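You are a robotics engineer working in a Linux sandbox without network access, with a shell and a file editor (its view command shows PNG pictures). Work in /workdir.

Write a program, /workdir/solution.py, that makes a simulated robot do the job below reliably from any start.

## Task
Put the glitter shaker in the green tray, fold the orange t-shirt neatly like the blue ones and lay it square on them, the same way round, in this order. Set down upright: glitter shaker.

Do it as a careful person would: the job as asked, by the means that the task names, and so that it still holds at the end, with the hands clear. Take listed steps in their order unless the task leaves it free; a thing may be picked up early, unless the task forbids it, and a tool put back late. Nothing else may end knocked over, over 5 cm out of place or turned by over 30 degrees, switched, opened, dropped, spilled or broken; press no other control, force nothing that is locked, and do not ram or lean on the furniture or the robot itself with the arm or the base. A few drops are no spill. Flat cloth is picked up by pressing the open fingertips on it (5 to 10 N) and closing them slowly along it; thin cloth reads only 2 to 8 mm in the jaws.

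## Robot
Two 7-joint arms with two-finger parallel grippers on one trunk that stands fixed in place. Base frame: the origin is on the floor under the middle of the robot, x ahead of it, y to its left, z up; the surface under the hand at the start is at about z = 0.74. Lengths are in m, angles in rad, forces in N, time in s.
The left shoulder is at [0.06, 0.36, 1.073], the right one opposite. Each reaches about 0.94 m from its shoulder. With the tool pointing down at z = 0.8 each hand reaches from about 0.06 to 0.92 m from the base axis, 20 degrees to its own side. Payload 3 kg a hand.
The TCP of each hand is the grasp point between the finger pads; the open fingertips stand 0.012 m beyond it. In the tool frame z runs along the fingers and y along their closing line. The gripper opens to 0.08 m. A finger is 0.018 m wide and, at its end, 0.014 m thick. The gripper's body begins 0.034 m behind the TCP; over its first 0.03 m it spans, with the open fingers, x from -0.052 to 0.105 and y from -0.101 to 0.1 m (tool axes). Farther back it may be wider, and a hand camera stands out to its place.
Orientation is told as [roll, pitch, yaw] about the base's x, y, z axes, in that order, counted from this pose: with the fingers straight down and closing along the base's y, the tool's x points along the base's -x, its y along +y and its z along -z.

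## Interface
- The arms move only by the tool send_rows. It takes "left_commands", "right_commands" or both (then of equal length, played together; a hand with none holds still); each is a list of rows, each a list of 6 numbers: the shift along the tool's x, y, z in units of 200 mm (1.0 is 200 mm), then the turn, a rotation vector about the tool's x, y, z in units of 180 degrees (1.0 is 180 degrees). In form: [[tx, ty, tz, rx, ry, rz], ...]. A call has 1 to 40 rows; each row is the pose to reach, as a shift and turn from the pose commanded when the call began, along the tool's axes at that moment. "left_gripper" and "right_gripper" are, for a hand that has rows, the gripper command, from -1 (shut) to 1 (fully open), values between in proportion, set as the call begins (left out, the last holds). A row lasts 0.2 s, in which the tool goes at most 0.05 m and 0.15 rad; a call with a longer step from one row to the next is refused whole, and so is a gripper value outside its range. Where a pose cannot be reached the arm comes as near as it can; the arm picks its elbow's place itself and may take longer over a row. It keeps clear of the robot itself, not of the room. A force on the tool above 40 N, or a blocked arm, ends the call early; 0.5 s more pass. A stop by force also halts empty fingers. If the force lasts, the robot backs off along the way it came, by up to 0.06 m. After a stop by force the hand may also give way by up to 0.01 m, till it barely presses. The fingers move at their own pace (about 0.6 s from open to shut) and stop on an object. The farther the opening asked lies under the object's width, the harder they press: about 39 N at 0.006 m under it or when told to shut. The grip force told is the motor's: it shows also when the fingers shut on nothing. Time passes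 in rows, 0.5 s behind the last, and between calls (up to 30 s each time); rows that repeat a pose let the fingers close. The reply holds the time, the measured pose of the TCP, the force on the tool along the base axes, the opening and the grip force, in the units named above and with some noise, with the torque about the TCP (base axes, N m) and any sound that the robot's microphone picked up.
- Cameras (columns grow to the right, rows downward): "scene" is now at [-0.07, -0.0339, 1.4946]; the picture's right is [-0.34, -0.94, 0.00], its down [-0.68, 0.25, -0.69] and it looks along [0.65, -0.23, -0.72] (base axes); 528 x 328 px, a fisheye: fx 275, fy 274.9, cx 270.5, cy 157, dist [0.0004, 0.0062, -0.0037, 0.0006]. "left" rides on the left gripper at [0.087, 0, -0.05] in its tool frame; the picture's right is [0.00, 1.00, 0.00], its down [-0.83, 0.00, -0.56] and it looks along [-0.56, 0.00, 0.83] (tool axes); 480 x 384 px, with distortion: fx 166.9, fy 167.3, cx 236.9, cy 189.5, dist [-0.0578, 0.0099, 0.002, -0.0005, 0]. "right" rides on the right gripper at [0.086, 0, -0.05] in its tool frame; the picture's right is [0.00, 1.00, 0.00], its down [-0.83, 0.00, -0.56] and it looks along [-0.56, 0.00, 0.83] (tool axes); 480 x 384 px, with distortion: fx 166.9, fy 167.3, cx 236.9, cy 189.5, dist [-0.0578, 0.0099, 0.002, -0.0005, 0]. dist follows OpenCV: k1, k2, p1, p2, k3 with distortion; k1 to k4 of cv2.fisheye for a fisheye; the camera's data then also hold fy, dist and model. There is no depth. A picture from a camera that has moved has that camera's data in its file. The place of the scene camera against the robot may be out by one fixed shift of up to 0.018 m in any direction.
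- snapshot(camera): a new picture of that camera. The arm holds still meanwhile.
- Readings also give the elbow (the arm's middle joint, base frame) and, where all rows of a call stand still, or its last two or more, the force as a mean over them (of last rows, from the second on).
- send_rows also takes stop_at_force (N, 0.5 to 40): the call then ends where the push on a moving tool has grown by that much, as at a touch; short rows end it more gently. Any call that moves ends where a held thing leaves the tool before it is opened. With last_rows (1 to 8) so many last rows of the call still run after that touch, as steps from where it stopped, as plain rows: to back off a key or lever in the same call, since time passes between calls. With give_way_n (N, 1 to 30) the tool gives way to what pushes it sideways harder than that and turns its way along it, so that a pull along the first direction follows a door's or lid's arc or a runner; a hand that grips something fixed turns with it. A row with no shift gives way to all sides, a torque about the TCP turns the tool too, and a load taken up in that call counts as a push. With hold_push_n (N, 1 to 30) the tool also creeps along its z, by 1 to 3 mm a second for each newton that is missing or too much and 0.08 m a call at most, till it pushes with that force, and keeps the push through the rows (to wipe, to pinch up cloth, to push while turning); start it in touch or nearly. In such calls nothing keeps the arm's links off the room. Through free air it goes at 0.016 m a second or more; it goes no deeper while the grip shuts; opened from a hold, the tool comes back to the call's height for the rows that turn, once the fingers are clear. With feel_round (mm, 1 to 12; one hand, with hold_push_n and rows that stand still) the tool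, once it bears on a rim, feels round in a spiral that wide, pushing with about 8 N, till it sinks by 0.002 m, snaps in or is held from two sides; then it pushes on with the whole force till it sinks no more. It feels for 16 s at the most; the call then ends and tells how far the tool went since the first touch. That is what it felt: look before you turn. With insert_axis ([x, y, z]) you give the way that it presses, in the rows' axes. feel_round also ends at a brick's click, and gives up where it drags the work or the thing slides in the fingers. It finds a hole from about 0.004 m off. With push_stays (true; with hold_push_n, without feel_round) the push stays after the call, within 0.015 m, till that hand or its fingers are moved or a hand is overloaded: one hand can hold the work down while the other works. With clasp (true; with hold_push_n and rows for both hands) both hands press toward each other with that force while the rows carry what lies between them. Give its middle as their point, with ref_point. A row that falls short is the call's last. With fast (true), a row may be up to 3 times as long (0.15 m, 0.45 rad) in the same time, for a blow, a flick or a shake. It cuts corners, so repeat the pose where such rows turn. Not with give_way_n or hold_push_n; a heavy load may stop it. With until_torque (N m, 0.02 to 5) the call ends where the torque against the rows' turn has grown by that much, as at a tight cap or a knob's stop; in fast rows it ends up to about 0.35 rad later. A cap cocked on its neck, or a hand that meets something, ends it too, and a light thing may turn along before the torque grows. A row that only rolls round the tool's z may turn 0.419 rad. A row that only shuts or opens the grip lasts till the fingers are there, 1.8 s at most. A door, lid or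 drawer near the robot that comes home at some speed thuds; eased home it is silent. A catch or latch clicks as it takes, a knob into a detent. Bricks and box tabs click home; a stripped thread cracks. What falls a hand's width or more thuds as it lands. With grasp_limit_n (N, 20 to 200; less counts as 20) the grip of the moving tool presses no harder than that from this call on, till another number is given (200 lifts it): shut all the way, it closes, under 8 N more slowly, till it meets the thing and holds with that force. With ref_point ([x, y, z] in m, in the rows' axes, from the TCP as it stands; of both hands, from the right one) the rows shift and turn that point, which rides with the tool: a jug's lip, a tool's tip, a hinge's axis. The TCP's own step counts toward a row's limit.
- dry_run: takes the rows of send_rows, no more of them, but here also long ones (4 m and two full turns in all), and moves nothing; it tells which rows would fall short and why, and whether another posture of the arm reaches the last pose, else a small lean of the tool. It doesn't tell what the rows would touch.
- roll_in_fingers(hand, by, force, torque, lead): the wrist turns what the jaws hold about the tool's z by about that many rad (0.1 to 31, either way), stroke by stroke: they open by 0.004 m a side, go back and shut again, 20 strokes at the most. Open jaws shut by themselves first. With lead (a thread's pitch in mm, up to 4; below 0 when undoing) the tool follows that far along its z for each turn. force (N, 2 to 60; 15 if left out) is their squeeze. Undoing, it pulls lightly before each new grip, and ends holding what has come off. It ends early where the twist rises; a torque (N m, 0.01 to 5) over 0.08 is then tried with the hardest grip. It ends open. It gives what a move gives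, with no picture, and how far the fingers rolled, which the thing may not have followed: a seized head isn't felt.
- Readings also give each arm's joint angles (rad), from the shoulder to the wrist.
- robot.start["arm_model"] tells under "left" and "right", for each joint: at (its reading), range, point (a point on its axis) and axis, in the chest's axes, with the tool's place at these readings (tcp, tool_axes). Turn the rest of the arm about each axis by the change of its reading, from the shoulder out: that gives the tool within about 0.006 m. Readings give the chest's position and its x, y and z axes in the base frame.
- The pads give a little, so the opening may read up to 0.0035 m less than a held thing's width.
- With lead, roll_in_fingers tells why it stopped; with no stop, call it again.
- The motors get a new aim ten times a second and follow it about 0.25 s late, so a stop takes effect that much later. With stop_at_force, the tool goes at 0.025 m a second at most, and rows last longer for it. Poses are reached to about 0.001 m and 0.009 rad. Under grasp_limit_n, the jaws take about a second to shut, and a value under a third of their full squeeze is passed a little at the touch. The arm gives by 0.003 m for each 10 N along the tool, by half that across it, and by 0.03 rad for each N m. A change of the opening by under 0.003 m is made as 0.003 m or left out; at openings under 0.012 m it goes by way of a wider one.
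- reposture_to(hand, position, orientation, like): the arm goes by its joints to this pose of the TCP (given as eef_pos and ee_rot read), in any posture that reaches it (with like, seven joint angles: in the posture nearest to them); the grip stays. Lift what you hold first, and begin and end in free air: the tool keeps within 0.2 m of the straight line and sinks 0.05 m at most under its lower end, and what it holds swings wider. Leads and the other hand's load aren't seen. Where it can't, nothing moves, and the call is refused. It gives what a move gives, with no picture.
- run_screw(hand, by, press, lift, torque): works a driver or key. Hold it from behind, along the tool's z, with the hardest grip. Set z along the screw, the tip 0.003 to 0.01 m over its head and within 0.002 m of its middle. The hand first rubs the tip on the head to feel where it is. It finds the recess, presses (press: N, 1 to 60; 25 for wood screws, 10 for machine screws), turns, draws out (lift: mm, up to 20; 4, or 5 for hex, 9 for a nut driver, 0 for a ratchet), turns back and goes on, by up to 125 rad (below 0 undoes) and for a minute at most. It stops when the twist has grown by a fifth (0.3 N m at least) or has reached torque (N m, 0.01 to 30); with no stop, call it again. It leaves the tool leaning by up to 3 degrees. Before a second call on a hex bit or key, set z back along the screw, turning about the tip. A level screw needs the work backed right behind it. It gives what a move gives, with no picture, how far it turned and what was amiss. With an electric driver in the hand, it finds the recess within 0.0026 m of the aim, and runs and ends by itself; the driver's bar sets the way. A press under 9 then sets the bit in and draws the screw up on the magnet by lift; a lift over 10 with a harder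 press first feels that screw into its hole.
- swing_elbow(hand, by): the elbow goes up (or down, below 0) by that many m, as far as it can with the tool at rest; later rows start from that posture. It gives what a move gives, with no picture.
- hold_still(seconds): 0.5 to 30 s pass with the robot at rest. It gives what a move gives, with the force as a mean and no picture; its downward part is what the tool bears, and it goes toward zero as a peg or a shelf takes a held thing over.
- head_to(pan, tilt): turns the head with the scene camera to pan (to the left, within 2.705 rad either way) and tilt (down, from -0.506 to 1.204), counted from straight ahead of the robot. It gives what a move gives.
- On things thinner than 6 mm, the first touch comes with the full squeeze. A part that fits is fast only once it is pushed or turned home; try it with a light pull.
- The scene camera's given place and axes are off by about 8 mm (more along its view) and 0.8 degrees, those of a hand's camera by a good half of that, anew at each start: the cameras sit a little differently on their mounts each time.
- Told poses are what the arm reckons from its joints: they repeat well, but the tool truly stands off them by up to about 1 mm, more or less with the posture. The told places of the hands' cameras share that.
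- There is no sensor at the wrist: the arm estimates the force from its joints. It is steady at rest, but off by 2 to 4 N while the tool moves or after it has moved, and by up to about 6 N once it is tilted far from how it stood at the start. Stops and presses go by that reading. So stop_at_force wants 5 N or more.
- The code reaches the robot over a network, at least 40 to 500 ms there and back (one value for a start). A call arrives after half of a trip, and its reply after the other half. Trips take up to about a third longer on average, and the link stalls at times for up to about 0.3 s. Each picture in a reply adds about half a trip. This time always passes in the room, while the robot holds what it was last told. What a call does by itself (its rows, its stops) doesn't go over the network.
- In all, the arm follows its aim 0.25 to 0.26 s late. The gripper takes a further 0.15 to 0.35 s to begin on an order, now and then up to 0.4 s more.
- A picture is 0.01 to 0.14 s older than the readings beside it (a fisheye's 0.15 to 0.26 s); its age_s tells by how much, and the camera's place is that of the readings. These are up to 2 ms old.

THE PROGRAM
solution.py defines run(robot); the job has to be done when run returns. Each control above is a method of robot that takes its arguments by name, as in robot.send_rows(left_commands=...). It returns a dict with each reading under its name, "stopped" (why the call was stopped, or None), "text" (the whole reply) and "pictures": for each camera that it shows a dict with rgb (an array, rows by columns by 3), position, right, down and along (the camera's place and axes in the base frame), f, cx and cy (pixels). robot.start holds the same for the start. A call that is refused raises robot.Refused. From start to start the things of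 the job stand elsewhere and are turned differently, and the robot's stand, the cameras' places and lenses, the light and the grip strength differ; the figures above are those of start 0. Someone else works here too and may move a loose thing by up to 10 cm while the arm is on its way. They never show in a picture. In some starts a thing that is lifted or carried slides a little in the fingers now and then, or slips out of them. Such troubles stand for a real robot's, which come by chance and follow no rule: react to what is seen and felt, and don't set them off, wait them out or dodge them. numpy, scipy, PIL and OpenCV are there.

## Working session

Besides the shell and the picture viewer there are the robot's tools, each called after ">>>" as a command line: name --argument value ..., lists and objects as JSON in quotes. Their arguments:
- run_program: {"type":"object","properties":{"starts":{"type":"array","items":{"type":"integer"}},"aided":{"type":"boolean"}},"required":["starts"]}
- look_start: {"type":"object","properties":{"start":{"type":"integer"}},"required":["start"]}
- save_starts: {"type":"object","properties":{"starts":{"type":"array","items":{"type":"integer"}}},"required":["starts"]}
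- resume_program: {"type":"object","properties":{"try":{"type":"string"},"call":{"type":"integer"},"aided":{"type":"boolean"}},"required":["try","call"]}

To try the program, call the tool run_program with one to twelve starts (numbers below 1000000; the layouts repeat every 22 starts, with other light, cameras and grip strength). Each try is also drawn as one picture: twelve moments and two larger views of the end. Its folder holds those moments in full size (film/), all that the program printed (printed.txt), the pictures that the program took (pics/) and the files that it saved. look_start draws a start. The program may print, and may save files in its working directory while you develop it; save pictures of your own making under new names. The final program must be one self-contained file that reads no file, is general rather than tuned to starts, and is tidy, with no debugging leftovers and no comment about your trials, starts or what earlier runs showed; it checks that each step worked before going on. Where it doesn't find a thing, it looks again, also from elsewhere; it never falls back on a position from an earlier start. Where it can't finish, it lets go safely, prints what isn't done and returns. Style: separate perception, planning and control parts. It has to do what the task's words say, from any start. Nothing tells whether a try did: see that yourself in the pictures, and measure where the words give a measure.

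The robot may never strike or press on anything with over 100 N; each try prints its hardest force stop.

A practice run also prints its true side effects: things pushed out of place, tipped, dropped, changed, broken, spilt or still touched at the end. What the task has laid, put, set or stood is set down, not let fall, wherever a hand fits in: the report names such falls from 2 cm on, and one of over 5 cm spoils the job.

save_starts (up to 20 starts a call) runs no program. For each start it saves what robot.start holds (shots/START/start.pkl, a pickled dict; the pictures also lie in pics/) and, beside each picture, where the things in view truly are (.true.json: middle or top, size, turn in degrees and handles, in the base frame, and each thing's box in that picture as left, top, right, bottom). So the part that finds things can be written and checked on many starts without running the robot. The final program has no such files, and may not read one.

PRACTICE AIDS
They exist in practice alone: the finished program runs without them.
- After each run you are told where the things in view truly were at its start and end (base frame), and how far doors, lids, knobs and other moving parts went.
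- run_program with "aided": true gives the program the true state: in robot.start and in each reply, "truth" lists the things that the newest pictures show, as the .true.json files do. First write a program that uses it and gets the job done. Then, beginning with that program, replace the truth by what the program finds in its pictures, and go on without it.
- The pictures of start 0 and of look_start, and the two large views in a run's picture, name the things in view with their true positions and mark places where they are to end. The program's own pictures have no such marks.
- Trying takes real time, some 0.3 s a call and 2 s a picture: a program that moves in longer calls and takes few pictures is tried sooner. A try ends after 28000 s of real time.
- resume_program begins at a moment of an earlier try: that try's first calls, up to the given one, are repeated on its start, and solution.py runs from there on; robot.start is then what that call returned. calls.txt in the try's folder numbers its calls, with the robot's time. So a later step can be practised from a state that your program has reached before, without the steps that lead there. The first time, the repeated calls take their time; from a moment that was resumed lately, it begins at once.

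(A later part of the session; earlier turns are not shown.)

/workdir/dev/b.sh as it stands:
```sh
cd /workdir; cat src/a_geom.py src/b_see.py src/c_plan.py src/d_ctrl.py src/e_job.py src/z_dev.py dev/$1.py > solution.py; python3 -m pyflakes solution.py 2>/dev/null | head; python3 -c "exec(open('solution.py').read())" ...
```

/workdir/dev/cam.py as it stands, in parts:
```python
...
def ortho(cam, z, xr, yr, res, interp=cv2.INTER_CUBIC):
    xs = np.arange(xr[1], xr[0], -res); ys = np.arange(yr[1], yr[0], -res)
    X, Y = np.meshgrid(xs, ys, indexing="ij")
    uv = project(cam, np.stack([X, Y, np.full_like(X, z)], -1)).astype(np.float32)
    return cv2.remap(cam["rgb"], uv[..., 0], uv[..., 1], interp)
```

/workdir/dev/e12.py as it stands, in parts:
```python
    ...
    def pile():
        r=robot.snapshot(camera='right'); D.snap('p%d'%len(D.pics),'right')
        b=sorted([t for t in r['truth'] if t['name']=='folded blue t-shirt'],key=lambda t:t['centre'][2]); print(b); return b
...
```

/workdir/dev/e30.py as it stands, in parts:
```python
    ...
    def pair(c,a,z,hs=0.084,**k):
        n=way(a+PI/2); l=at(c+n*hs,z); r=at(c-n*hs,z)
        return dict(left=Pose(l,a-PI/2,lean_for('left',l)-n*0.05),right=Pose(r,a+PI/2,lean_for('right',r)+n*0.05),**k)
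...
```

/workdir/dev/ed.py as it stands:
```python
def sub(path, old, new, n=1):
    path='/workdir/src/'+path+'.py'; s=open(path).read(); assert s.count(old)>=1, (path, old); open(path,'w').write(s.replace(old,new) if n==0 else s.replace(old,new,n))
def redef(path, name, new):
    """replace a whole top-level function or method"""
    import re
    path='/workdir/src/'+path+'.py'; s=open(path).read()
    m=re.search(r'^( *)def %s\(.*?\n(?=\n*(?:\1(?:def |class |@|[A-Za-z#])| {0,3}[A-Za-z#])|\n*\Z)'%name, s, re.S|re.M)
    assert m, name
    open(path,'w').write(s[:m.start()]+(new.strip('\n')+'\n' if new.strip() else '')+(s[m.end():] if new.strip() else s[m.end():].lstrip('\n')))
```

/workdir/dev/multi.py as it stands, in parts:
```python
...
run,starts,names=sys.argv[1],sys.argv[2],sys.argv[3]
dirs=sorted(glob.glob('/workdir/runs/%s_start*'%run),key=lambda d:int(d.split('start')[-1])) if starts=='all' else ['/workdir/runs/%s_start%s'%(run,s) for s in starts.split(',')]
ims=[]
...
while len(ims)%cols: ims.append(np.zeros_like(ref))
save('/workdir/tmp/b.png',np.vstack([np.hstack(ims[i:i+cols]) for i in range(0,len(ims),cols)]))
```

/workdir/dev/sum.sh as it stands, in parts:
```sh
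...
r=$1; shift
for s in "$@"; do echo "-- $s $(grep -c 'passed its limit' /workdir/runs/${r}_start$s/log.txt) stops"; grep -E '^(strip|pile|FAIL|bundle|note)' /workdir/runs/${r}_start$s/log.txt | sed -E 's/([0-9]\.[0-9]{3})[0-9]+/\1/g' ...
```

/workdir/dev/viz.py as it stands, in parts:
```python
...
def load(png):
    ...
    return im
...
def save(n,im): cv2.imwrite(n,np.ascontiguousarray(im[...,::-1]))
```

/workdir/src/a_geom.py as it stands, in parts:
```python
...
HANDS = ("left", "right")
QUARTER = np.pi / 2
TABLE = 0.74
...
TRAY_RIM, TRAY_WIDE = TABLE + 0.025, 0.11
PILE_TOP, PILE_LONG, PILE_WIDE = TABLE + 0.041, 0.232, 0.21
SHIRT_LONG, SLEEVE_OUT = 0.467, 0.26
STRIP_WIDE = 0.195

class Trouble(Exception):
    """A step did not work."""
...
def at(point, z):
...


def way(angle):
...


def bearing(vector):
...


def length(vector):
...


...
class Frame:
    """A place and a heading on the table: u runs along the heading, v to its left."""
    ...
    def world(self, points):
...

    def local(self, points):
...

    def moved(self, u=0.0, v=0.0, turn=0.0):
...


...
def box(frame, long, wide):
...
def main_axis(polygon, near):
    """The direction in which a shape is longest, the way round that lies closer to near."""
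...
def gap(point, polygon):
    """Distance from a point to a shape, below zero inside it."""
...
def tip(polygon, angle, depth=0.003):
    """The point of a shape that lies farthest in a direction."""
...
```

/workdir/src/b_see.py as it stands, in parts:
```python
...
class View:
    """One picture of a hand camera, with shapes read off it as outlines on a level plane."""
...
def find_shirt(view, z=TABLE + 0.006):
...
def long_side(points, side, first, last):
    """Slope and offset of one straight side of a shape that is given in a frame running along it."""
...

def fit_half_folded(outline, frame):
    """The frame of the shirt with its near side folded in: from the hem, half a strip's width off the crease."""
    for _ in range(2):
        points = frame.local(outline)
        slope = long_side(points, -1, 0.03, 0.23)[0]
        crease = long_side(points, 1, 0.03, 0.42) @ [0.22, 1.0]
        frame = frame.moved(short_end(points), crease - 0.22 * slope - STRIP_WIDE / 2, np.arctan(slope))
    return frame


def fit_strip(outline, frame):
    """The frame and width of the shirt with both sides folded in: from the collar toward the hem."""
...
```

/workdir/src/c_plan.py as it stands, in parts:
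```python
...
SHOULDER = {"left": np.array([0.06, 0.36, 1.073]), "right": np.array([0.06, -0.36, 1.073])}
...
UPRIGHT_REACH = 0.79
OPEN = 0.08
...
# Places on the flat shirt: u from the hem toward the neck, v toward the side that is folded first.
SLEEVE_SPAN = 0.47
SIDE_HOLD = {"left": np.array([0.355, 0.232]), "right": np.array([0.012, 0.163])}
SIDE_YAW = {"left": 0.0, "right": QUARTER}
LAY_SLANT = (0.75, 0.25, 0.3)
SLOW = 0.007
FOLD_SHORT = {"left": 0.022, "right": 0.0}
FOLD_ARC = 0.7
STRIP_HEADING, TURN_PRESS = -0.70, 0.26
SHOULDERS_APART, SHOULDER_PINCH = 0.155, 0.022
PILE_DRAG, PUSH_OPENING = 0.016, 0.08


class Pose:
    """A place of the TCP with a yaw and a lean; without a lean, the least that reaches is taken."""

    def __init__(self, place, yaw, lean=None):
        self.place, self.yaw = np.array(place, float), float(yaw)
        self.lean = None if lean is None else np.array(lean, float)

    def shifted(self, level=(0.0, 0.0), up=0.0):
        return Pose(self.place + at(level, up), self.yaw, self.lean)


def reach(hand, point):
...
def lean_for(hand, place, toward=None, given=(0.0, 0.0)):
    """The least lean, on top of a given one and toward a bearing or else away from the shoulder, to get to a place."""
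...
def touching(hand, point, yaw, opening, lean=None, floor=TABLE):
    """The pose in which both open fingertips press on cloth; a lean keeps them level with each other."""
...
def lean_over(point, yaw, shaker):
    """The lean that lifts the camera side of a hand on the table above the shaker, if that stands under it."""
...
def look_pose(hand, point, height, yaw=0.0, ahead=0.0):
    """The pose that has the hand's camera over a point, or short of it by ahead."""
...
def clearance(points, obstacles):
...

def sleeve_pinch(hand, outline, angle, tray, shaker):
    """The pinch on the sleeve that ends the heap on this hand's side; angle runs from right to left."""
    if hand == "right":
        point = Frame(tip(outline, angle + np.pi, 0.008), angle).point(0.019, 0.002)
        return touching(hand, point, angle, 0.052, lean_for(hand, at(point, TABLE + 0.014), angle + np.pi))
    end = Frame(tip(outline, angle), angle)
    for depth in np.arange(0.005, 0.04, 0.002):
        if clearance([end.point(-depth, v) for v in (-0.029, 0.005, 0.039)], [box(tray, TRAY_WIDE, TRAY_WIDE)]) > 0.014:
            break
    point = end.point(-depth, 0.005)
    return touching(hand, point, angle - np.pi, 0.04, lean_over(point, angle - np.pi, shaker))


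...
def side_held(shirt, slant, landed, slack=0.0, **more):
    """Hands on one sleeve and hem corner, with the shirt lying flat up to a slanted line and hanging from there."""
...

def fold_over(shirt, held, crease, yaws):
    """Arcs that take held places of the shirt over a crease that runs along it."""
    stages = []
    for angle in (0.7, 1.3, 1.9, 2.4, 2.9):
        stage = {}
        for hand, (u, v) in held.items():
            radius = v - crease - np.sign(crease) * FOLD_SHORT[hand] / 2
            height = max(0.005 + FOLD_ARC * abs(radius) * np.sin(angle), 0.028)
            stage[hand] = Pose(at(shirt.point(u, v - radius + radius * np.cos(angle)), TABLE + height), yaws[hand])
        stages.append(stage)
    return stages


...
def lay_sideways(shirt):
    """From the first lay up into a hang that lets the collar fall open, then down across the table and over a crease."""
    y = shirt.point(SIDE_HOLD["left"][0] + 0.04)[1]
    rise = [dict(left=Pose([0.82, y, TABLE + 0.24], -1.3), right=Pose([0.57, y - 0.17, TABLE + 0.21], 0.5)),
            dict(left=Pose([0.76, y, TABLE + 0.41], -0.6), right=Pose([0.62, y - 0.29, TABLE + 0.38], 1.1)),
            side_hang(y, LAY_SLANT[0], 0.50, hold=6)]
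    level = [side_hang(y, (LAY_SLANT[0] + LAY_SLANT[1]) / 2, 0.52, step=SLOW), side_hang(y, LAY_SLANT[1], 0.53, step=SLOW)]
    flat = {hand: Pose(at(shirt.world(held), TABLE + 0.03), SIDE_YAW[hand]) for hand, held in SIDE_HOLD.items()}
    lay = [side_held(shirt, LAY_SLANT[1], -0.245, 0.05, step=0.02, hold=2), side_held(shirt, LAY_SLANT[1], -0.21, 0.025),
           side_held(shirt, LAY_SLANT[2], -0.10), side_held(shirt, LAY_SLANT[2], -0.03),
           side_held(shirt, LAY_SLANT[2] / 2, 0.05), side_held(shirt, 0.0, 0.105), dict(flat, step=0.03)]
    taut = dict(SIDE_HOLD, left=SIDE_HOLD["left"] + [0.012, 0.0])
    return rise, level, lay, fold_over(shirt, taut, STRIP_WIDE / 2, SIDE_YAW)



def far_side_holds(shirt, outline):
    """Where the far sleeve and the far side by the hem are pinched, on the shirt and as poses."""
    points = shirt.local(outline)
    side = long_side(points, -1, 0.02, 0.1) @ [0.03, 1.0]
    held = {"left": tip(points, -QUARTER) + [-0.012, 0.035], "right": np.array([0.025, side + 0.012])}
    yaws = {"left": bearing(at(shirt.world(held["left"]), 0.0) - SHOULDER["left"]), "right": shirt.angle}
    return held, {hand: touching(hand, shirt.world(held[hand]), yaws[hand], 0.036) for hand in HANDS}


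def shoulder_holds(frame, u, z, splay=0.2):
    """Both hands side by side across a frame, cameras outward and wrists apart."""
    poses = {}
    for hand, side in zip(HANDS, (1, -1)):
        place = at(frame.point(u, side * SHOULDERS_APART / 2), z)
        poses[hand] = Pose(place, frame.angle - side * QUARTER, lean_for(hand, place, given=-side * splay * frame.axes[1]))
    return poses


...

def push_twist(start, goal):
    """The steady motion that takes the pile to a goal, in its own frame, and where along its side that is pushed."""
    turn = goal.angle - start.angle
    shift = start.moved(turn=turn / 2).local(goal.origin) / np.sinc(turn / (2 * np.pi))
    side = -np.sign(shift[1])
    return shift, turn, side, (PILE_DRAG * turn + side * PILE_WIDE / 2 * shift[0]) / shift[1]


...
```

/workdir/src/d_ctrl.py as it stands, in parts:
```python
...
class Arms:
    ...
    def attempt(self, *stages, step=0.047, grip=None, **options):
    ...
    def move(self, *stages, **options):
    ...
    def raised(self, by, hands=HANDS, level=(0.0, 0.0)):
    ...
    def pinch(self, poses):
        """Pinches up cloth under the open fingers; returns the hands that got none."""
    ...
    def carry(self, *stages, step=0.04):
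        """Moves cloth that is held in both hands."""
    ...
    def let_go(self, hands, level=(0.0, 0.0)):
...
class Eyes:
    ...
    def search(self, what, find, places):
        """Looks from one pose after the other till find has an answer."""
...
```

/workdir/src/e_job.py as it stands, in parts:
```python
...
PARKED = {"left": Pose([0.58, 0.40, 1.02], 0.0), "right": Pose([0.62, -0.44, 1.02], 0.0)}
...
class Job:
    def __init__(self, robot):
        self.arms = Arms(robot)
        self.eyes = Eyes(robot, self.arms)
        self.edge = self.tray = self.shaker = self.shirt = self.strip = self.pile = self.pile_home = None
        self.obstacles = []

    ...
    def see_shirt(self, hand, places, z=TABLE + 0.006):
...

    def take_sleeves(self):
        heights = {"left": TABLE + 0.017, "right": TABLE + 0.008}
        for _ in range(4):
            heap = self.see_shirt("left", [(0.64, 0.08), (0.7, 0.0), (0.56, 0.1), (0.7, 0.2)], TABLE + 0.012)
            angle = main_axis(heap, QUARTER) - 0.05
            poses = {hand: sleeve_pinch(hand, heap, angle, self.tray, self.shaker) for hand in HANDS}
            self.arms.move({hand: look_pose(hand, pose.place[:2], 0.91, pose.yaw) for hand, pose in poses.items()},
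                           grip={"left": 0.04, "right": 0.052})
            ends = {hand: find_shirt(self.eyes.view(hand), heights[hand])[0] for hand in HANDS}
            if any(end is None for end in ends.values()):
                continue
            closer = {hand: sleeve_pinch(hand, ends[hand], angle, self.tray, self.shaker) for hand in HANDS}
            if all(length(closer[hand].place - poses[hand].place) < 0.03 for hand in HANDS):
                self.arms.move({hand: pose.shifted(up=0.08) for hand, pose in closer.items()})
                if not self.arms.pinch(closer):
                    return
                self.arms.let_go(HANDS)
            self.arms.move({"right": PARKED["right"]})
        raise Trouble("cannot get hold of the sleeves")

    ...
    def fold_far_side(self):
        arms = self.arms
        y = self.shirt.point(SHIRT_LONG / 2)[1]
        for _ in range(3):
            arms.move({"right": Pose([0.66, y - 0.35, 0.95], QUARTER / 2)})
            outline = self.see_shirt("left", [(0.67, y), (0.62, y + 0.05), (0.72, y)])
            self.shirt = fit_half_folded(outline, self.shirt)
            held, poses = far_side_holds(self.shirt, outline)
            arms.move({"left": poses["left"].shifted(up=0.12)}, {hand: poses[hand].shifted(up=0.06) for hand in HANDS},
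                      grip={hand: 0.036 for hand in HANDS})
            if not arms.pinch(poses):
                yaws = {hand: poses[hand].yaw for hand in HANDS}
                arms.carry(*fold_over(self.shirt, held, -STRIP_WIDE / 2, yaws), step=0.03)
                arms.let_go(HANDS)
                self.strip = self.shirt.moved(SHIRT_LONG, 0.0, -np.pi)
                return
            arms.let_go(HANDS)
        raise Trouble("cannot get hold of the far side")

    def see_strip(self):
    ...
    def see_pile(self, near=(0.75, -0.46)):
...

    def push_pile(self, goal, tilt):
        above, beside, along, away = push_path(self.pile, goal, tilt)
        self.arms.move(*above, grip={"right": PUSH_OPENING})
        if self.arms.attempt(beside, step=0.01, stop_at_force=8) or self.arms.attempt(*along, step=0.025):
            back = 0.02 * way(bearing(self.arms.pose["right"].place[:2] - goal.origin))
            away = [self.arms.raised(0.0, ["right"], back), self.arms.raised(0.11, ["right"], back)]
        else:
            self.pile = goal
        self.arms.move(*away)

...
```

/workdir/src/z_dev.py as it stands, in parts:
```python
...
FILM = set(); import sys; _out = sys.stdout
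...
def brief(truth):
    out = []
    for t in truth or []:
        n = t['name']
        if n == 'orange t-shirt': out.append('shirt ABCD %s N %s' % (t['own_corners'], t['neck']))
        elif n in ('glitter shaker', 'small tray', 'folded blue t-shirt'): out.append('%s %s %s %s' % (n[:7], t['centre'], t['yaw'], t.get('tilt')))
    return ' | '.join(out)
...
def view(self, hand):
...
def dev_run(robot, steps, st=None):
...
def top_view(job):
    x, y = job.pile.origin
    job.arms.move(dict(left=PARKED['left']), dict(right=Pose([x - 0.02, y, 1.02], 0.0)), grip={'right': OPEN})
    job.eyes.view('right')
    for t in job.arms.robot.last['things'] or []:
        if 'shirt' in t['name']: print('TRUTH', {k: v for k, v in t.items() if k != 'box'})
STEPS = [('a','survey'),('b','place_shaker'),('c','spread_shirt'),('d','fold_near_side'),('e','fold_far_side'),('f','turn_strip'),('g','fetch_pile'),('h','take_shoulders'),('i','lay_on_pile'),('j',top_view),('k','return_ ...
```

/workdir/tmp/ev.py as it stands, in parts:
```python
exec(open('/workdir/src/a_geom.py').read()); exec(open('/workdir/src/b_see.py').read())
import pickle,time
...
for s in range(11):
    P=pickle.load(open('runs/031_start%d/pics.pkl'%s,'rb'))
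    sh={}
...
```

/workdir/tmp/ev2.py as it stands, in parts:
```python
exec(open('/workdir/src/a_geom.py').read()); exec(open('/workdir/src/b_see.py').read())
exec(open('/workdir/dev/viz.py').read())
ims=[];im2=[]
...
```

View /workdir/tmp/a.png

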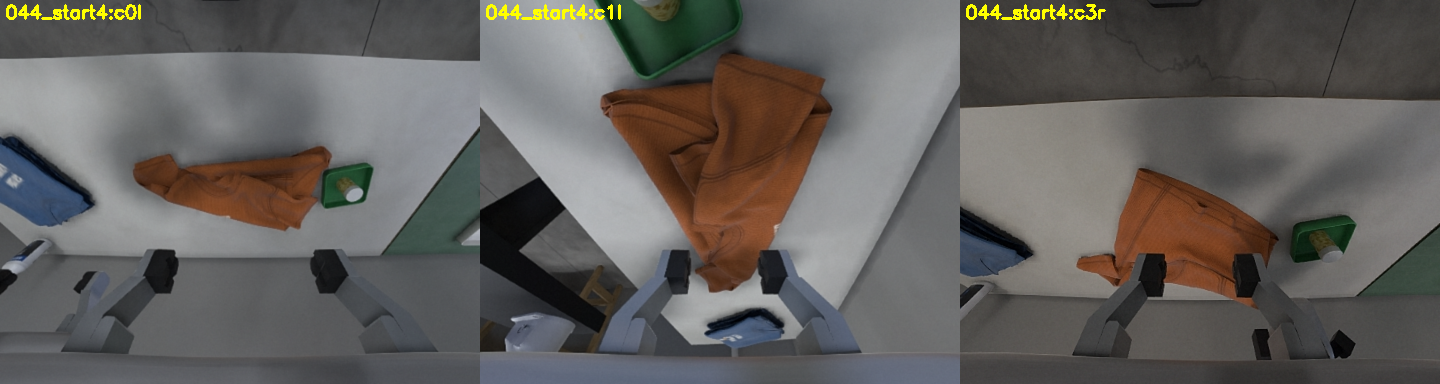

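```bash
cd /workdir; cat > dev/pinch.py <<'E'
exec(open('/workdir/dev/viz.py').read())
import re
ims=[]
for it in sys.argv[1].split(','):
    R='/workdir/runs/%s_start%s'%tuple(it.split(':')); P=pickle.load(open(R+'/pics.pkl','rb')); L=open(R+'/log.txt').read()
    L=L[L.index('== c'):]; m=re.search(r'n1 l\[([-0-9., ]+)\] F\S+ \S+ \S+ w(0.00\d+)',L); p=eval(m.group(1)); w=m.group(2)
    res=0.0008; xr=(p[0]-0.17,p[0]+0.09); yr=(p[1]-0.13,p[1]+0.09)
    im=np.ascontiguousarray(ortho(P['c1l'],0.757,xr,yr,res)); im=np.clip(im*1.5,0,255).astype(np.uint8)
    px=lambda q:(int((yr[1]-q[1])/res),int((xr[1]-q[0])/res))
    cv2.circle(im,px(p),5,(255,255,255),2); t=P['c0l'].get('truth')
    if t:
        for l,q in zip('ABCD',t['own_corners']): cv2.putText(im,l,px(q),0,0.5,(0,0,255),2)
    cv2.putText(im,it+' '+w,(4,18),0,0.55,(0,255,255),2); ims.append(im[:320,:270])
cols=5
while len(ims)%cols: ims.append(np.zeros_like(ims[0]))
save('/workdir/tmp/b.png',np.vstack([np.hstack(ims[i:i+cols]) for i in range(0,len(ims),cols)]))
E
python3 dev/pinch.py 044:0,044:1,044:2,044:3,044:4,044:5,044:9,044:10,044:14,043:4 && echo ok
```

```text
ok
```

View /workdir/tmp/b.png

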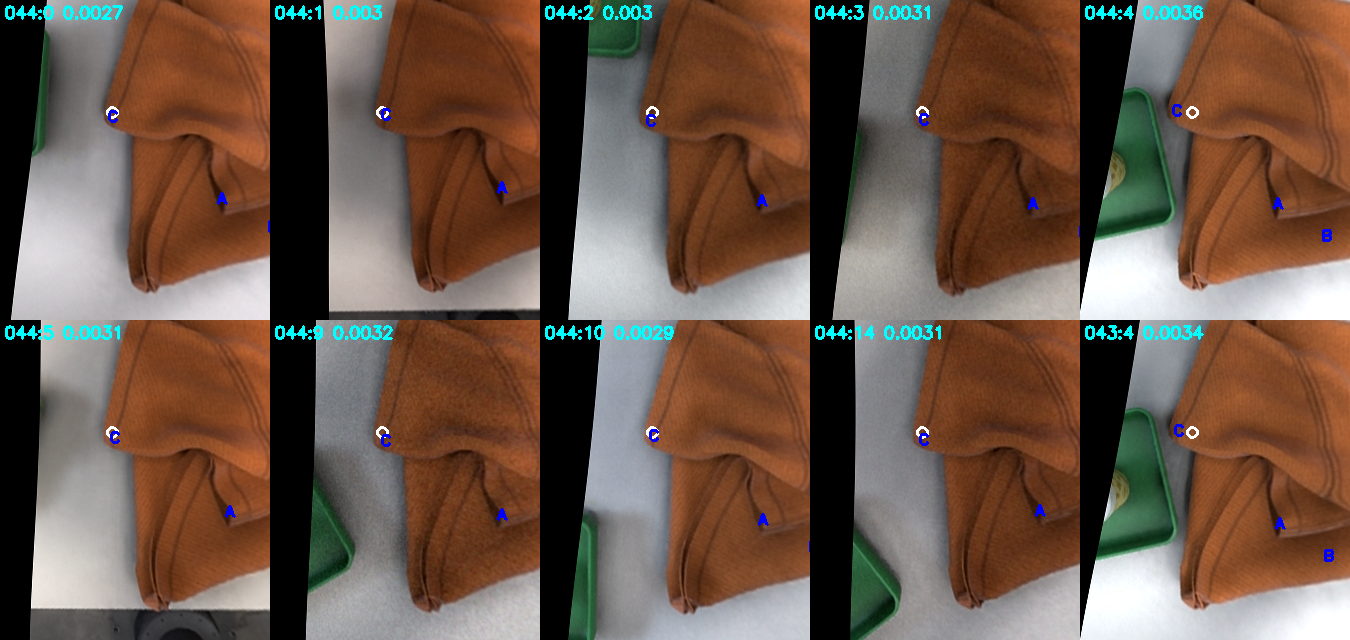

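```bash
cd /workdir; cp -r src src_044; python3 - <<'E'
exec(open('/workdir/dev/ed.py').read())
sub('a_geom','STRIP_WIDE = 0.195','STRIP_WIDE = 0.205')
s=open('/workdir/src/c_plan.py').read()
a=s.index('SLEEVE_SPAN = 0.47'); b=s.index('class Pose')
s=s[:a]+'''SLEEVE_SPAN = 0.47
SIDE_HOLD = {"left": np.array([0.355, 0.256]), "right": np.array([0.012, 0.158])}
SIDE_YAW = {"left": 0.6, "right": QUARTER}
LAY_SLANT = (0.75, 0.18, 0.2)
SLOW = 0.007
CREASE = {"left": STRIP_WIDE / 2, "right": 0.09}
NEAR_LOSS, FAR_LOSS = {"left": 0.018, "right": 0.024}, {"left": 0.05, "right": 0.028}
STRIP_HEADING, TURN_PRESS = -0.70, 0.26
PAIR_APART, SHOULDER_PINCH, WAIST_PINCH = 0.16, 0.022, 0.185
PILE_DRAG = 0.016


'''+s[b:]
s=s[:s.index('def push_twist')]
s=s.replace('shoulder_holds','pair').replace('SHOULDERS_APART','PAIR_APART')
s+='''def turning_place(edge, tray, shaker):
    """Where the strip is laid face up, hem over the table's edge: the frame of the hands as they let go."""
    y = min(0.09, box(tray, TRAY_WIDE, TRAY_WIDE)[:, 1].min() - STRIP_WIDE / 2 - 0.025)
    if shaker[0] < 0.72:
        y = min(y, shaker[1] - 0.22)
    across = y - PAIR_APART / 2 - SHOULDER["right"][1]
    return Frame([SHOULDER["right"][0] + np.sqrt(0.855**2 - across**2), y], 0.0)


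def turn_over(strip, place, edge):
    """From the shoulder pinch up into a hang, down before the table's edge, and out along the table."""
    on_table = place.origin[0] - edge
    rise = [pair(strip, SHOULDER_PINCH + u, TABLE + z) for u, z in ((0.0, 0.08), (0.06, 0.24), (0.13, 0.40))]
    rise += [pair(Frame(strip.point(0.10), strip.angle / 2), 0.0, TABLE + 0.49),
             dict(pair(place, -on_table - 0.04, TABLE + 0.49), step=0.03, hold=3)]
    way_out = ((-on_table - 0.04, on_table + 0.01), (0.03 - on_table, on_table - 0.015), (-0.03, 0.055), (0.0, 0.04))
    return rise, [pair(place, u, TABLE + z) for u, z in way_out]


def pushed(pile, travel, turn):
    """Where the pile gets to when it is pushed sideways along an arc, to its left if travel is above zero."""
    chord = Frame(pile.origin, pile.angle + turn / 2)
    return Frame(chord.point(0.0, travel * np.sinc(turn / (2 * np.pi))), pile.angle + turn)


def pushing_point(pile, travel, offset, off=0.0):
    return pile.point(offset, -np.sign(travel) * (PILE_WIDE / 2 + 0.012 + off))


def push_offset(pile, travel, turn):
    """Where along its side the pile is pushed, and by how much the fingers then lack the lever for the turn."""
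    wanted = PILE_DRAG * turn / travel
    stations = [pushed(pile, share * travel, share * turn) for share in (0.0, 0.33, 0.67, 1.0)]
    farthest = max(reach("right", pushing_point(station, travel, 0.0)) for station in stations)
    offset = np.clip(min(wanted, UPRIGHT_REACH + 0.015 - farthest), -0.05, 0.05)
    return offset, max(abs(wanted - offset) - 0.035, 0.0)


def best_push(pile, travels, cost):
    pushes = [(travel, turn) for travel in travels for turn in np.arange(-1.2, 1.21, 0.03)]
    pushes = sorted(pushes, key=lambda push: cost(pushed(pile, *push), *push))
    return min(pushes[:400], key=lambda push: cost(pushed(pile, *push), *push) + 2 * push_offset(pile, *push)[1])


def laying_reach(pile):
    return reach("left", pile.point(LAY_FROM, PAIR_APART / 2))


def fetching_push(pile, waist, edge):
    """The push that brings the pile under both hands, clear of the strip and of the hand that will lift that."""
    camera = waist.point(0.0, -PAIR_APART / 2 - 0.105)

    def cost(stop, travel, turn):
        corners = stop.world(np.array([[1, 1], [-1, 1], [-1, -1], [1, -1]]) * [PILE_LONG / 2, PILE_WIDE / 2])
        faults = [laying_reach(stop) - 0.845, 2 * (corners[:, 1].max() - waist.origin[1] + STRIP_WIDE / 2 + 0.03),
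                  2 * (0.03 - gap(camera, corners)), (edge - 0.03 - corners[:, 0].min()) / 2, (stop.angle - 0.65) / 4]
        return np.maximum(faults, 0.0).sum() + 0.05 * travel + 0.02 * abs(turn)
    return best_push(pile, np.arange(0.02, 0.42, 0.008), cost)


def returning_push(pile, home):
    def cost(stop, travel, turn):
        return length(stop.origin - home.origin) + 0.06 * abs(stop.angle - home.angle)
    return best_push(pile, -np.arange(0.012, 0.42, 0.005), cost)


def push_path(pile, travel, turn):
    """Poses of the open right hand at the pile's side: above, down beside it, along the push, and off again.

    On the way back the hand leans away from the pile, to stay clear of the shirt on top.
    The fingertips keep low, where they do not ride up the rounded side.
    """
    offset = push_offset(pile, travel, turn)[0]
    tilt, low = (0.0, 0.005) if travel > 0 else (0.45, 0.001)

    def hand(share, off=0.0, up=0.0):
        now = pushed(pile, share * travel, share * turn)
        point = pushing_point(now, travel, offset, off)
        lean = lean_for("right", at(point, TABLE + 0.02), given=-tilt * now.axes[1])
        return {"right": touching("right", point, now.angle + QUARTER, OPEN, lean, TABLE + low + up)}
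    return ([hand(0.0, 0.03, 0.12), hand(0.0, 0.03, 0.06)], hand(0.0, 0.03),
            [hand(share) for share in np.linspace(0, 1, 9)])


def lay_folded(waist, pile):
    """From the pinch at the waist up until both halves hang, then onto the pile: far end first, fold last."""
    def over(u, z, **more):
        return dict(pair(pile, u, PILE_TOP + z), **more)
    rise = [pair(waist, 0.0, TABLE + 0.10), pair(waist, 0.04, TABLE + 0.24), dict(pair(waist, 0.04, PILE_TOP + 0.27), hold=2),
            over(LAY_FROM, 0.27, hold=3)]
    return rise, [over(LAY_FROM, 0.235, hold=2), over(0.08, 0.21), over(0.0, 0.13), over(-0.07, 0.05), over(-0.097, 0.022)]
'''
s=s.replace('PILE_DRAG = 0.016','PILE_DRAG, LAY_FROM = 0.016, 0.11')
open('/workdir/src/c_plan.py','w').write(s)
redef('c_plan','sleeve_pinch','''
def sleeve_pinch(hand, outline, angle):
    """The pinch on the sleeve that ends the heap on this hand's side; angle runs from right to left."""
    if hand == "right":
        point = Frame(tip(outline, angle + np.pi, 0.008), angle).point(0.019, 0.002)
        return touching(hand, point, angle, 0.052, lean_for(hand, at(point, TABLE + 0.014), angle + np.pi))
    return touching(hand, Frame(tip(outline, angle), angle).point(-0.005, 0.005), angle - np.pi, 0.04)


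def room_lacking(pinch, tray):
    """How far the heap has to be drawn away from the tray for the left hand's fingers to fit in."""
    rim = box(tray, TRAY_WIDE, TRAY_WIDE)
    for away in np.arange(0.0, 0.08, 0.005):
        place = Frame(pinch.place, pinch.yaw).moved(away)
        if clearance([place.point(0.0, v) for v in (-0.034, 0.0, 0.034)], [rim]) > 0.018:
            break
    return away
''')
redef('c_plan','fold_over','''
def fold_over(shirt, held, yaws, loss):
    """Arcs that take held places of the shirt over its creases; loss is the cloth that bend and pinch use up."""
    stages = []
    for angle in (0.7, 1.3, 1.9, 2.4, 2.9):
        stage = {}
        for hand, (u, v) in held.items():
            radius = v - np.sign(v) * (CREASE[hand] + loss[hand] / 2)
            height = max(0.005 + 0.7 * abs(radius) * np.sin(angle), 0.028)
            stage[hand] = Pose(at(shirt.point(u, v - radius + radius * np.cos(angle)), TABLE + height), yaws[hand])
        stages.append(stage)
    return stages
''')
sub('c_plan','fold_over(shirt, taut, STRIP_WIDE / 2, SIDE_YAW)\n\n','fold_over(shirt, taut, SIDE_YAW, NEAR_LOSS)\n')
sub('c_plan','side_held(shirt, LAY_SLANT[1], -0.245, 0.05, step=0.02, hold=2), side_held(shirt, LAY_SLANT[1], -0.21, 0.025)','side_held(shirt, LAY_SLANT[1], -0.25, 0.04, step=0.02, hold=2), side_held(shirt, LAY_SLANT[1], -0.21, 0.02)')
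redef('c_plan','far_side_holds','''
def far_side_holds(shirt, outline):
    """Where the far sleeve and the far side by the hem are pinched, on the shirt and as poses."""
    points = shirt.local(outline)
    sleeve = tip(points, -QUARTER) + [-0.012, 0.035]
    while reach("left", shirt.world(sleeve)) > 0.845 and sleeve[1] < -0.18:
        sleeve += [0.001, 0.003]
    corner = tip(points[points[:, 0] < 0.15], -QUARTER - 0.5)
    held = {"left": sleeve, "right": corner + [0.025, 0.012]}
    yaws = {"left": bearing(at(shirt.world(held["left"]), 0.0) - SHOULDER["left"]), "right": shirt.angle}
    return held, {hand: touching(hand, shirt.world(held[hand]), yaws[hand], 0.036) for hand in HANDS}
''')
redef('b_see','fit_half_folded','''
def fit_half_folded(outline, frame):
    """The middle line of the shirt with its near side folded in, from the hem: by its far side and its collar."""
    for _ in range(2):
        points = frame.local(outline)
        side = long_side(points, -1, 0.1, 0.24) @ [0.17, 1.0]
        waist = np.array([0.17, side + WAIST_OUT])
        neck = tip(points[points[:, 1] < waist[1]], -0.3) + [0.0, NECK_OUT]
        frame = Frame(frame.world(neck), frame.angle + bearing(neck - waist)).moved(-SHIRT_LONG)
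    return frame
''')
sub('a_geom','SHIRT_LONG, SLEEVE_OUT = 0.467, 0.26','SHIRT_LONG, NECK_OUT, WAIST_OUT, SLEEVE_OUT = 0.467, 0.055, 0.167, 0.26')
s=open('/workdir/src/b_see.py').read()
s+='''

def fit_waist(outline, frame):
    """The frame moved sideways onto the middle of the strip that runs through it, and the strip's width there."""
    for _ in range(2):
        points = frame.local(outline)
        left, right = (long_side(points, side, -0.04, 0.09) for side in (1, -1))
        slope, offset = (left + right) / 2
        frame = frame.moved(0.0, offset, np.clip(np.arctan(slope) / 2, -0.04, 0.04))
    return frame, left[1] - right[1]
'''
open('/workdir/src/b_see.py','w').write(s)

redef('e_job','take_sleeves','''
    def take_sleeve(self, hand, pose, angle):
        """Looks at a sleeve from close by and pinches it."""
        height, opening = (0.017, 0.04) if hand == "left" else (0.008, 0.052)
        for _ in range(5):
            self.arms.move({hand: look_pose(hand, pose.place[:2], 0.91, pose.yaw)}, grip={hand: opening})
            outline = find_shirt(self.eyes.view(hand), TABLE + height)[0]
            if outline is None:
                break
            expected, pose = pose, sleeve_pinch(hand, outline, angle)
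            if length(pose.place - expected.place) > 0.03:
                continue
            if hand == "left":
                lacking = room_lacking(pose, self.tray)
                if lacking:
                    self.arms.move(self.arms.raised(0.0, ["right"], -(lacking + 0.015) * way(angle)), step=0.02)
                    continue
                pose = touching(hand, pose.place, pose.yaw, opening, lean_over(pose.place[:2], pose.yaw, self.shaker))
            self.arms.move({hand: pose.shifted(up=0.08)})
            if not self.arms.pinch({hand: pose}):
                return
            self.arms.let_go([hand])
        raise Trouble("cannot get hold of the sleeves")

    def take_sleeves(self):
        heap = self.see_shirt("left", [(0.64, 0.08), (0.7, 0.0), (0.56, 0.1), (0.7, 0.2)], TABLE + 0.012)
        angle = main_axis(heap, QUARTER) - 0.05
        poses = {hand: sleeve_pinch(hand, heap, angle) for hand in HANDS}
        self.arms.move({hand: look_pose(hand, pose.place[:2], 0.91, pose.yaw) for hand, pose in poses.items()})
        for hand in ("right", "left"):
            self.take_sleeve(hand, poses[hand], angle)
''')
sub('e_job','fold_over(self.shirt, held, -STRIP_WIDE / 2, yaws)','fold_over(self.shirt, held, yaws, FAR_LOSS)')
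s=open('/workdir/src/e_job.py').read()
s=s[:s.index('    def push_pile')].replace('self.strip = self.pile =','self.strip = self.waist = self.pile =')
s+='''    def pinch_pair(self, frame, u):
        poses = pair(frame, u, TABLE + 0.015)
        self.arms.move({"left": poses["left"].shifted(up=0.13)}, {hand: poses[hand].shifted(up=0.09) for hand in HANDS},
                       grip={hand: 0.055 for hand in HANDS})
        if self.arms.pinch(poses):
            self.arms.let_go(HANDS)
            return False
        return True

    def turn_face_up(self):
        arms = self.arms
        for _ in range(3):
            if self.pinch_pair(self.strip, SHOULDER_PINCH):
                break
            self.see_strip()
        else:
            raise Trouble("cannot get hold of the shoulders")
        place = turning_place(self.edge, self.tray, self.shaker)
        rise, lay = turn_over(self.strip, place, self.edge)
        arms.carry(*rise)
        arms.carry(*lay, step=0.03)
        arms.let_go(HANDS, (0.01, 0.0))
        self.waist = place.moved(-WAIST_PINCH)
        self.see_waist()

    def see_waist(self):
        x, y = self.waist.origin
        self.arms.move({"right": Pose([0.66, y - 0.36, 1.0], QUARTER / 2)}, {"left": Pose([x + 0.06, y, 1.03], 0.0)})
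        outline = find_shirt(self.eyes.view("left"), TABLE + 0.008)[0]
        self.waist, wide = fit_waist(outline, self.waist)
        print("strip waist", self.waist.origin, np.degrees(self.waist.angle), wide)

    def push_pile(self, travel, turn):
        arms = self.arms
        above, beside, along = push_path(self.pile, travel, turn)
        arms.move(*above, grip={"right": OPEN})
        if not arms.attempt(beside, step=0.01, stop_at_force=8) and not arms.attempt(*along, step=0.015):
            self.pile = pushed(self.pile, travel, turn)
        back = -np.sign(travel) * 0.025 * self.pile.axes[1]
        arms.move(arms.raised(0.003, ["right"], back), arms.raised(0.12, ["right"], back))

    def fetch_pile(self):
        self.arms.move({"left": PARKED["left"]})
        self.pile = self.pile_home = self.see_pile()
        for _ in range(4):
            self.push_pile(*fetching_push(self.pile, self.waist, self.edge))
            goal = self.pile
            self.pile = self.see_pile(self.pile.origin)
            print("pile", self.pile_home.origin, round(np.degrees(self.pile_home.angle)), "goal", goal.origin, round(np.degrees(goal.angle)), "is", self.pile.origin, round(np.degrees(self.pile.angle)), laying_reach(self.pile))
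            if laying_reach(self.pile) < 0.885:
                return
        raise Trouble("cannot bring the pile within reach")

    def lay_on_pile(self):
        arms = self.arms
        for _ in range(3):
            if self.pinch_pair(self.waist, 0.0):
                break
            self.see_waist()
        else:
            raise Trouble("cannot get hold of the waist")
        rise, lay = lay_folded(self.waist, self.pile)
        arms.carry(*rise)
        arms.carry(*lay, step=0.025)
        arms.let_go(HANDS, -0.015 * self.pile.axes[0])

    def return_pile(self):
        self.push_pile(*returning_push(self.pile, self.pile_home))
'''
open('/workdir/src/e_job.py','w').write(s)
s=open('/workdir/src/z_dev.py').read()
s=s[:s.index('STEPS =')]+"STEPS = [('a','survey'),('b','place_shaker'),('c','spread_shirt'),('d','fold_near_side'),('e','fold_far_side'),('f','turn_strip'),('g','turn_face_up'),('h','fetch_pile'),('i','lay_on_pile'),('j',top_view),('k','return_pile'),('l',top_view)]\n"
s=s.replace("    for t in job.arms.robot.last['things'] or []:\n        if 'shirt' in t['name']: print('TRUTH', {k: v for k, v in t.items() if k != 'box'})",
"""    job.arms.robot.last['pile'] = (job.pile.origin, job.pile.angle)
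    T = job.arms.robot.last['things'] or []
    blue = sorted([t for t in T if 'blue' in t['name']], key=lambda t: -t['centre'][2])
    P = Frame(blue[0]['centre'], np.radians(blue[0]['yaw'] + 90)) if blue else job.pile
    job.arms.robot.last['pile'] = (P.origin, P.angle)
    for t in T:
        if 'orange' in t['name']: print('bundle', (1000 * P.local(np.array(t['corners'])[:, :2])).round().astype(int).tolist(), 'neck', (1000 * P.local(t['neck'][:2])).round().astype(int).tolist(), 'top', t['top_z'], 'home', (1000 * (P.origin - job.pile_home.origin)).round().astype(int).tolist(), round(np.degrees(P.angle - job.pile_home.angle)))""")
open('/workdir/src/z_dev.py','w').write(s)
E
cat > dev/t1.py <<'E'
def run(robot):
    FILM.update('gi')
    dev_run(robot, STEPS)
E
bash dev/b.sh t1; cat > dev/plans.py <<'E'
import time
exec(''.join(open('/workdir/src/%s.py'%n).read() for n in ('a_geom','b_see','c_plan')))
L=[(1,.509,(.697,-.363,8),(.696,.459)),(2,.559,(.715,-.383,8),(.816,.404)),(3,.559,(.81,-.46,-3),(.706,.353)),(4,.559,(.77,-.452,29),(.773,.347)),(5,.559,(.832,-.44,4),(.716,.352)),(8,.559,(.677,-.481,12),(.737,.363)),(9,.559,(.768,-.55,27),(.691,.269)),(10,.509,(.80,-.514,2),(.616,.283)),(13,.559,(.748,-.5,-12),(.758,.342)),(17,.559,(.757,-.425,-14),(.652,.351)),(18,.559,(.684,-.468,-6),(.743,.315)),(19,.559,(.737,-.477,-23),(.773,.348)),(21,.559,(.786,-.478,-1),(.818,.237))]
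for s,e,p,t in L:
    t0=time.time(); W=turning_place(e,Frame(t,0.2),np.array(t)).moved(-WAIST_PINCH); P=Frame(p,np.radians(p[2])); tr,tu=fetching_push(P,W,e); G=pushed(P,tr,tu); b=returning_push(G,P); H=pushed(G,*b)
    print(s,'waist',W.origin.round(3),'push %.3f %.2f'%(tr,tu),np.round(push_offset(P,tr,tu),3),G.origin.round(3),round(np.degrees(G.angle)),'reach %.3f'%laying_reach(G),'back',np.round(b,2),np.round(push_offset(G,*b),3),(H.origin-P.origin).round(3),'%.1fs'%(time.time()-t0))
E
python3 dev/plans.py
python3 - <<'E'
import pickle
exec(''.join(open('/workdir/src/%s.py'%n).read() for n in ('a_geom','b_see','c_plan')))
for s in (0,1,2,3,5,9,10,14):
    P=pickle.load(open('/workdir/runs/044_start%d/pics.pkl'%s,'rb'))['e0l']; st=pickle.load(open('/workdir/runs/044_start%d/states.pkl'%s,'rb'))['e']['job']['shirt']
    o=find_shirt(View(P))[0]; F=fit_half_folded(o,Frame(st[1],st[2])); t=P['truth']
    print(s,round(np.degrees(F.angle),1),'neck',F.local(t['neck'][:2]).round(3),'A',F.local(t['own_corners'][0][:2]).round(3),{k:v.round(3).tolist() for k,v in far_side_holds(F,o)[0].items()})
E
```

```text
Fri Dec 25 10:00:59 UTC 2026
1 waist [0.646 0.09 ] push 0.132 0.15 [0.018 0.   ] [ 0.669 -0.234] 17 reach 0.845 back [-0.13 -0.15] [0.018 0.   ] [0. 0.] 0.9s
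2 waist [0.646 0.09 ] push 0.156 0.21 [0.022 0.   ] [ 0.677 -0.232] 20 reach 0.843 back [-0.16 -0.21] [0.021 0.   ] [ 0.    -0.001] 1.0s
3 waist [0.646 0.09 ] push 0.268 0.66 [0.03 0.  ] [ 0.738 -0.207] 35 reach 0.845 back [-0.27 -0.66] [0.04 0.  ] [-0.     0.001] 1.1s
4 waist [0.646 0.09 ] push 0.212 -0.06 [-0.005  0.   ] [ 0.673 -0.264] 26 reach 0.844 back [-0.21  0.06] [-0.005  0.   ] [0. 0.] 0.8s
5 waist [0.646 0.09 ] push 0.260 0.57 [0. 0.] [ 0.743 -0.199] 37 reach 0.841 back [-0.26 -0.57] [0.035 0.   ] [ 0.001 -0.002] 1.0s
8 waist [0.646 0.09 ] push 0.252 -0.12 [-0.008  0.   ] [ 0.64  -0.232] 5 reach 0.847 back [-0.25  0.12] [-0.008  0.   ] [0. 0.] 1.1s
9 waist [0.664 0.049] push 0.284 -0.06 [-0.011  0.   ] [ 0.647 -0.293] 24 reach 0.847 back [-0.28  0.06] [-0.003  0.   ] [-0.001  0.002] 1.1s
10 waist [0.658 0.063] push 0.276 0.60 [0.013 0.   ] [ 0.711 -0.257] 36 reach 0.846 back [-0.28 -0.6 ] [0.035 0.   ] [ 0.    -0.001] 1.1s
13 waist [0.646 0.09 ] push 0.292 0.69 [0.038 0.   ] [ 0.709 -0.216] 28 reach 0.843 back [-0.29 -0.69] [0.038 0.   ] [0. 0.] 1.1s
17 waist [0.646 0.09 ] push 0.228 0.78 [0.05 0.  ] [ 0.725 -0.205] 31 reach 0.843 back [-0.23 -0.78] [0.05 0.  ] [-0.     0.001] 1.0s
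18 waist [0.646 0.09 ] push 0.236 0.36 [0.024 0.   ] [ 0.666 -0.234] 15 reach 0.848 back [-0.24 -0.36] [0.024 0.   ] [ 0.    -0.001] 1.1s
19 waist [0.646 0.09 ] push 0.276 0.93 [0.05 0.  ] [ 0.72  -0.211] 30 reach 0.843 back [-0.28 -0.93] [0.05 0.  ] [ 0.    -0.001] 1.0s
21 waist [0.666 0.045] push 0.220 0.66 [0.044 0.   ] [ 0.72  -0.272] 37 reach 0.861 back [-0.22 -0.66] [0.048 0.   ] [ 0.001 -0.002] 1.1s
0 82.8 neck [0.456 0.005] A [ 0.025 -0.13 ] {'left': [0.304, -0.204], 'right': [0.053, -0.117]}
1 87.4 neck [ 0.463 -0.001] A [-0.008 -0.166] {'left': [0.328, -0.216], 'right': [0.013, -0.159]}
2 86.7 neck [0.459 0.001] A [-0.002 -0.176] {'left': [0.342, -0.213], 'right': [0.023, -0.159]}
3 83.1 neck [0.455 0.003] A [ 0.029 -0.089] {'left': [0.327, -0.197], 'right': [0.07, -0.133]}
5 86.5 neck [0.459 0.003] A [ 0.004 -0.164] {'left': [0.327, -0.184], 'right': [0.03, -0.147]}
9 84.5 neck [0.456 0.001] A [-0.006 -0.122] {'left': [0.341, -0.186], 'right': [0.019, -0.128]}
10 83.0 neck [0.458 0.002] A [ 0.034 -0.093] {'left': [0.314, -0.184], 'right': [0.074, -0.135]}
14 86.4 neck [ 0.456 -0.001] A [ 0.002 -0.182] {'left': [0.343, -0.199], 'right': [0.035, -0.164]}
```

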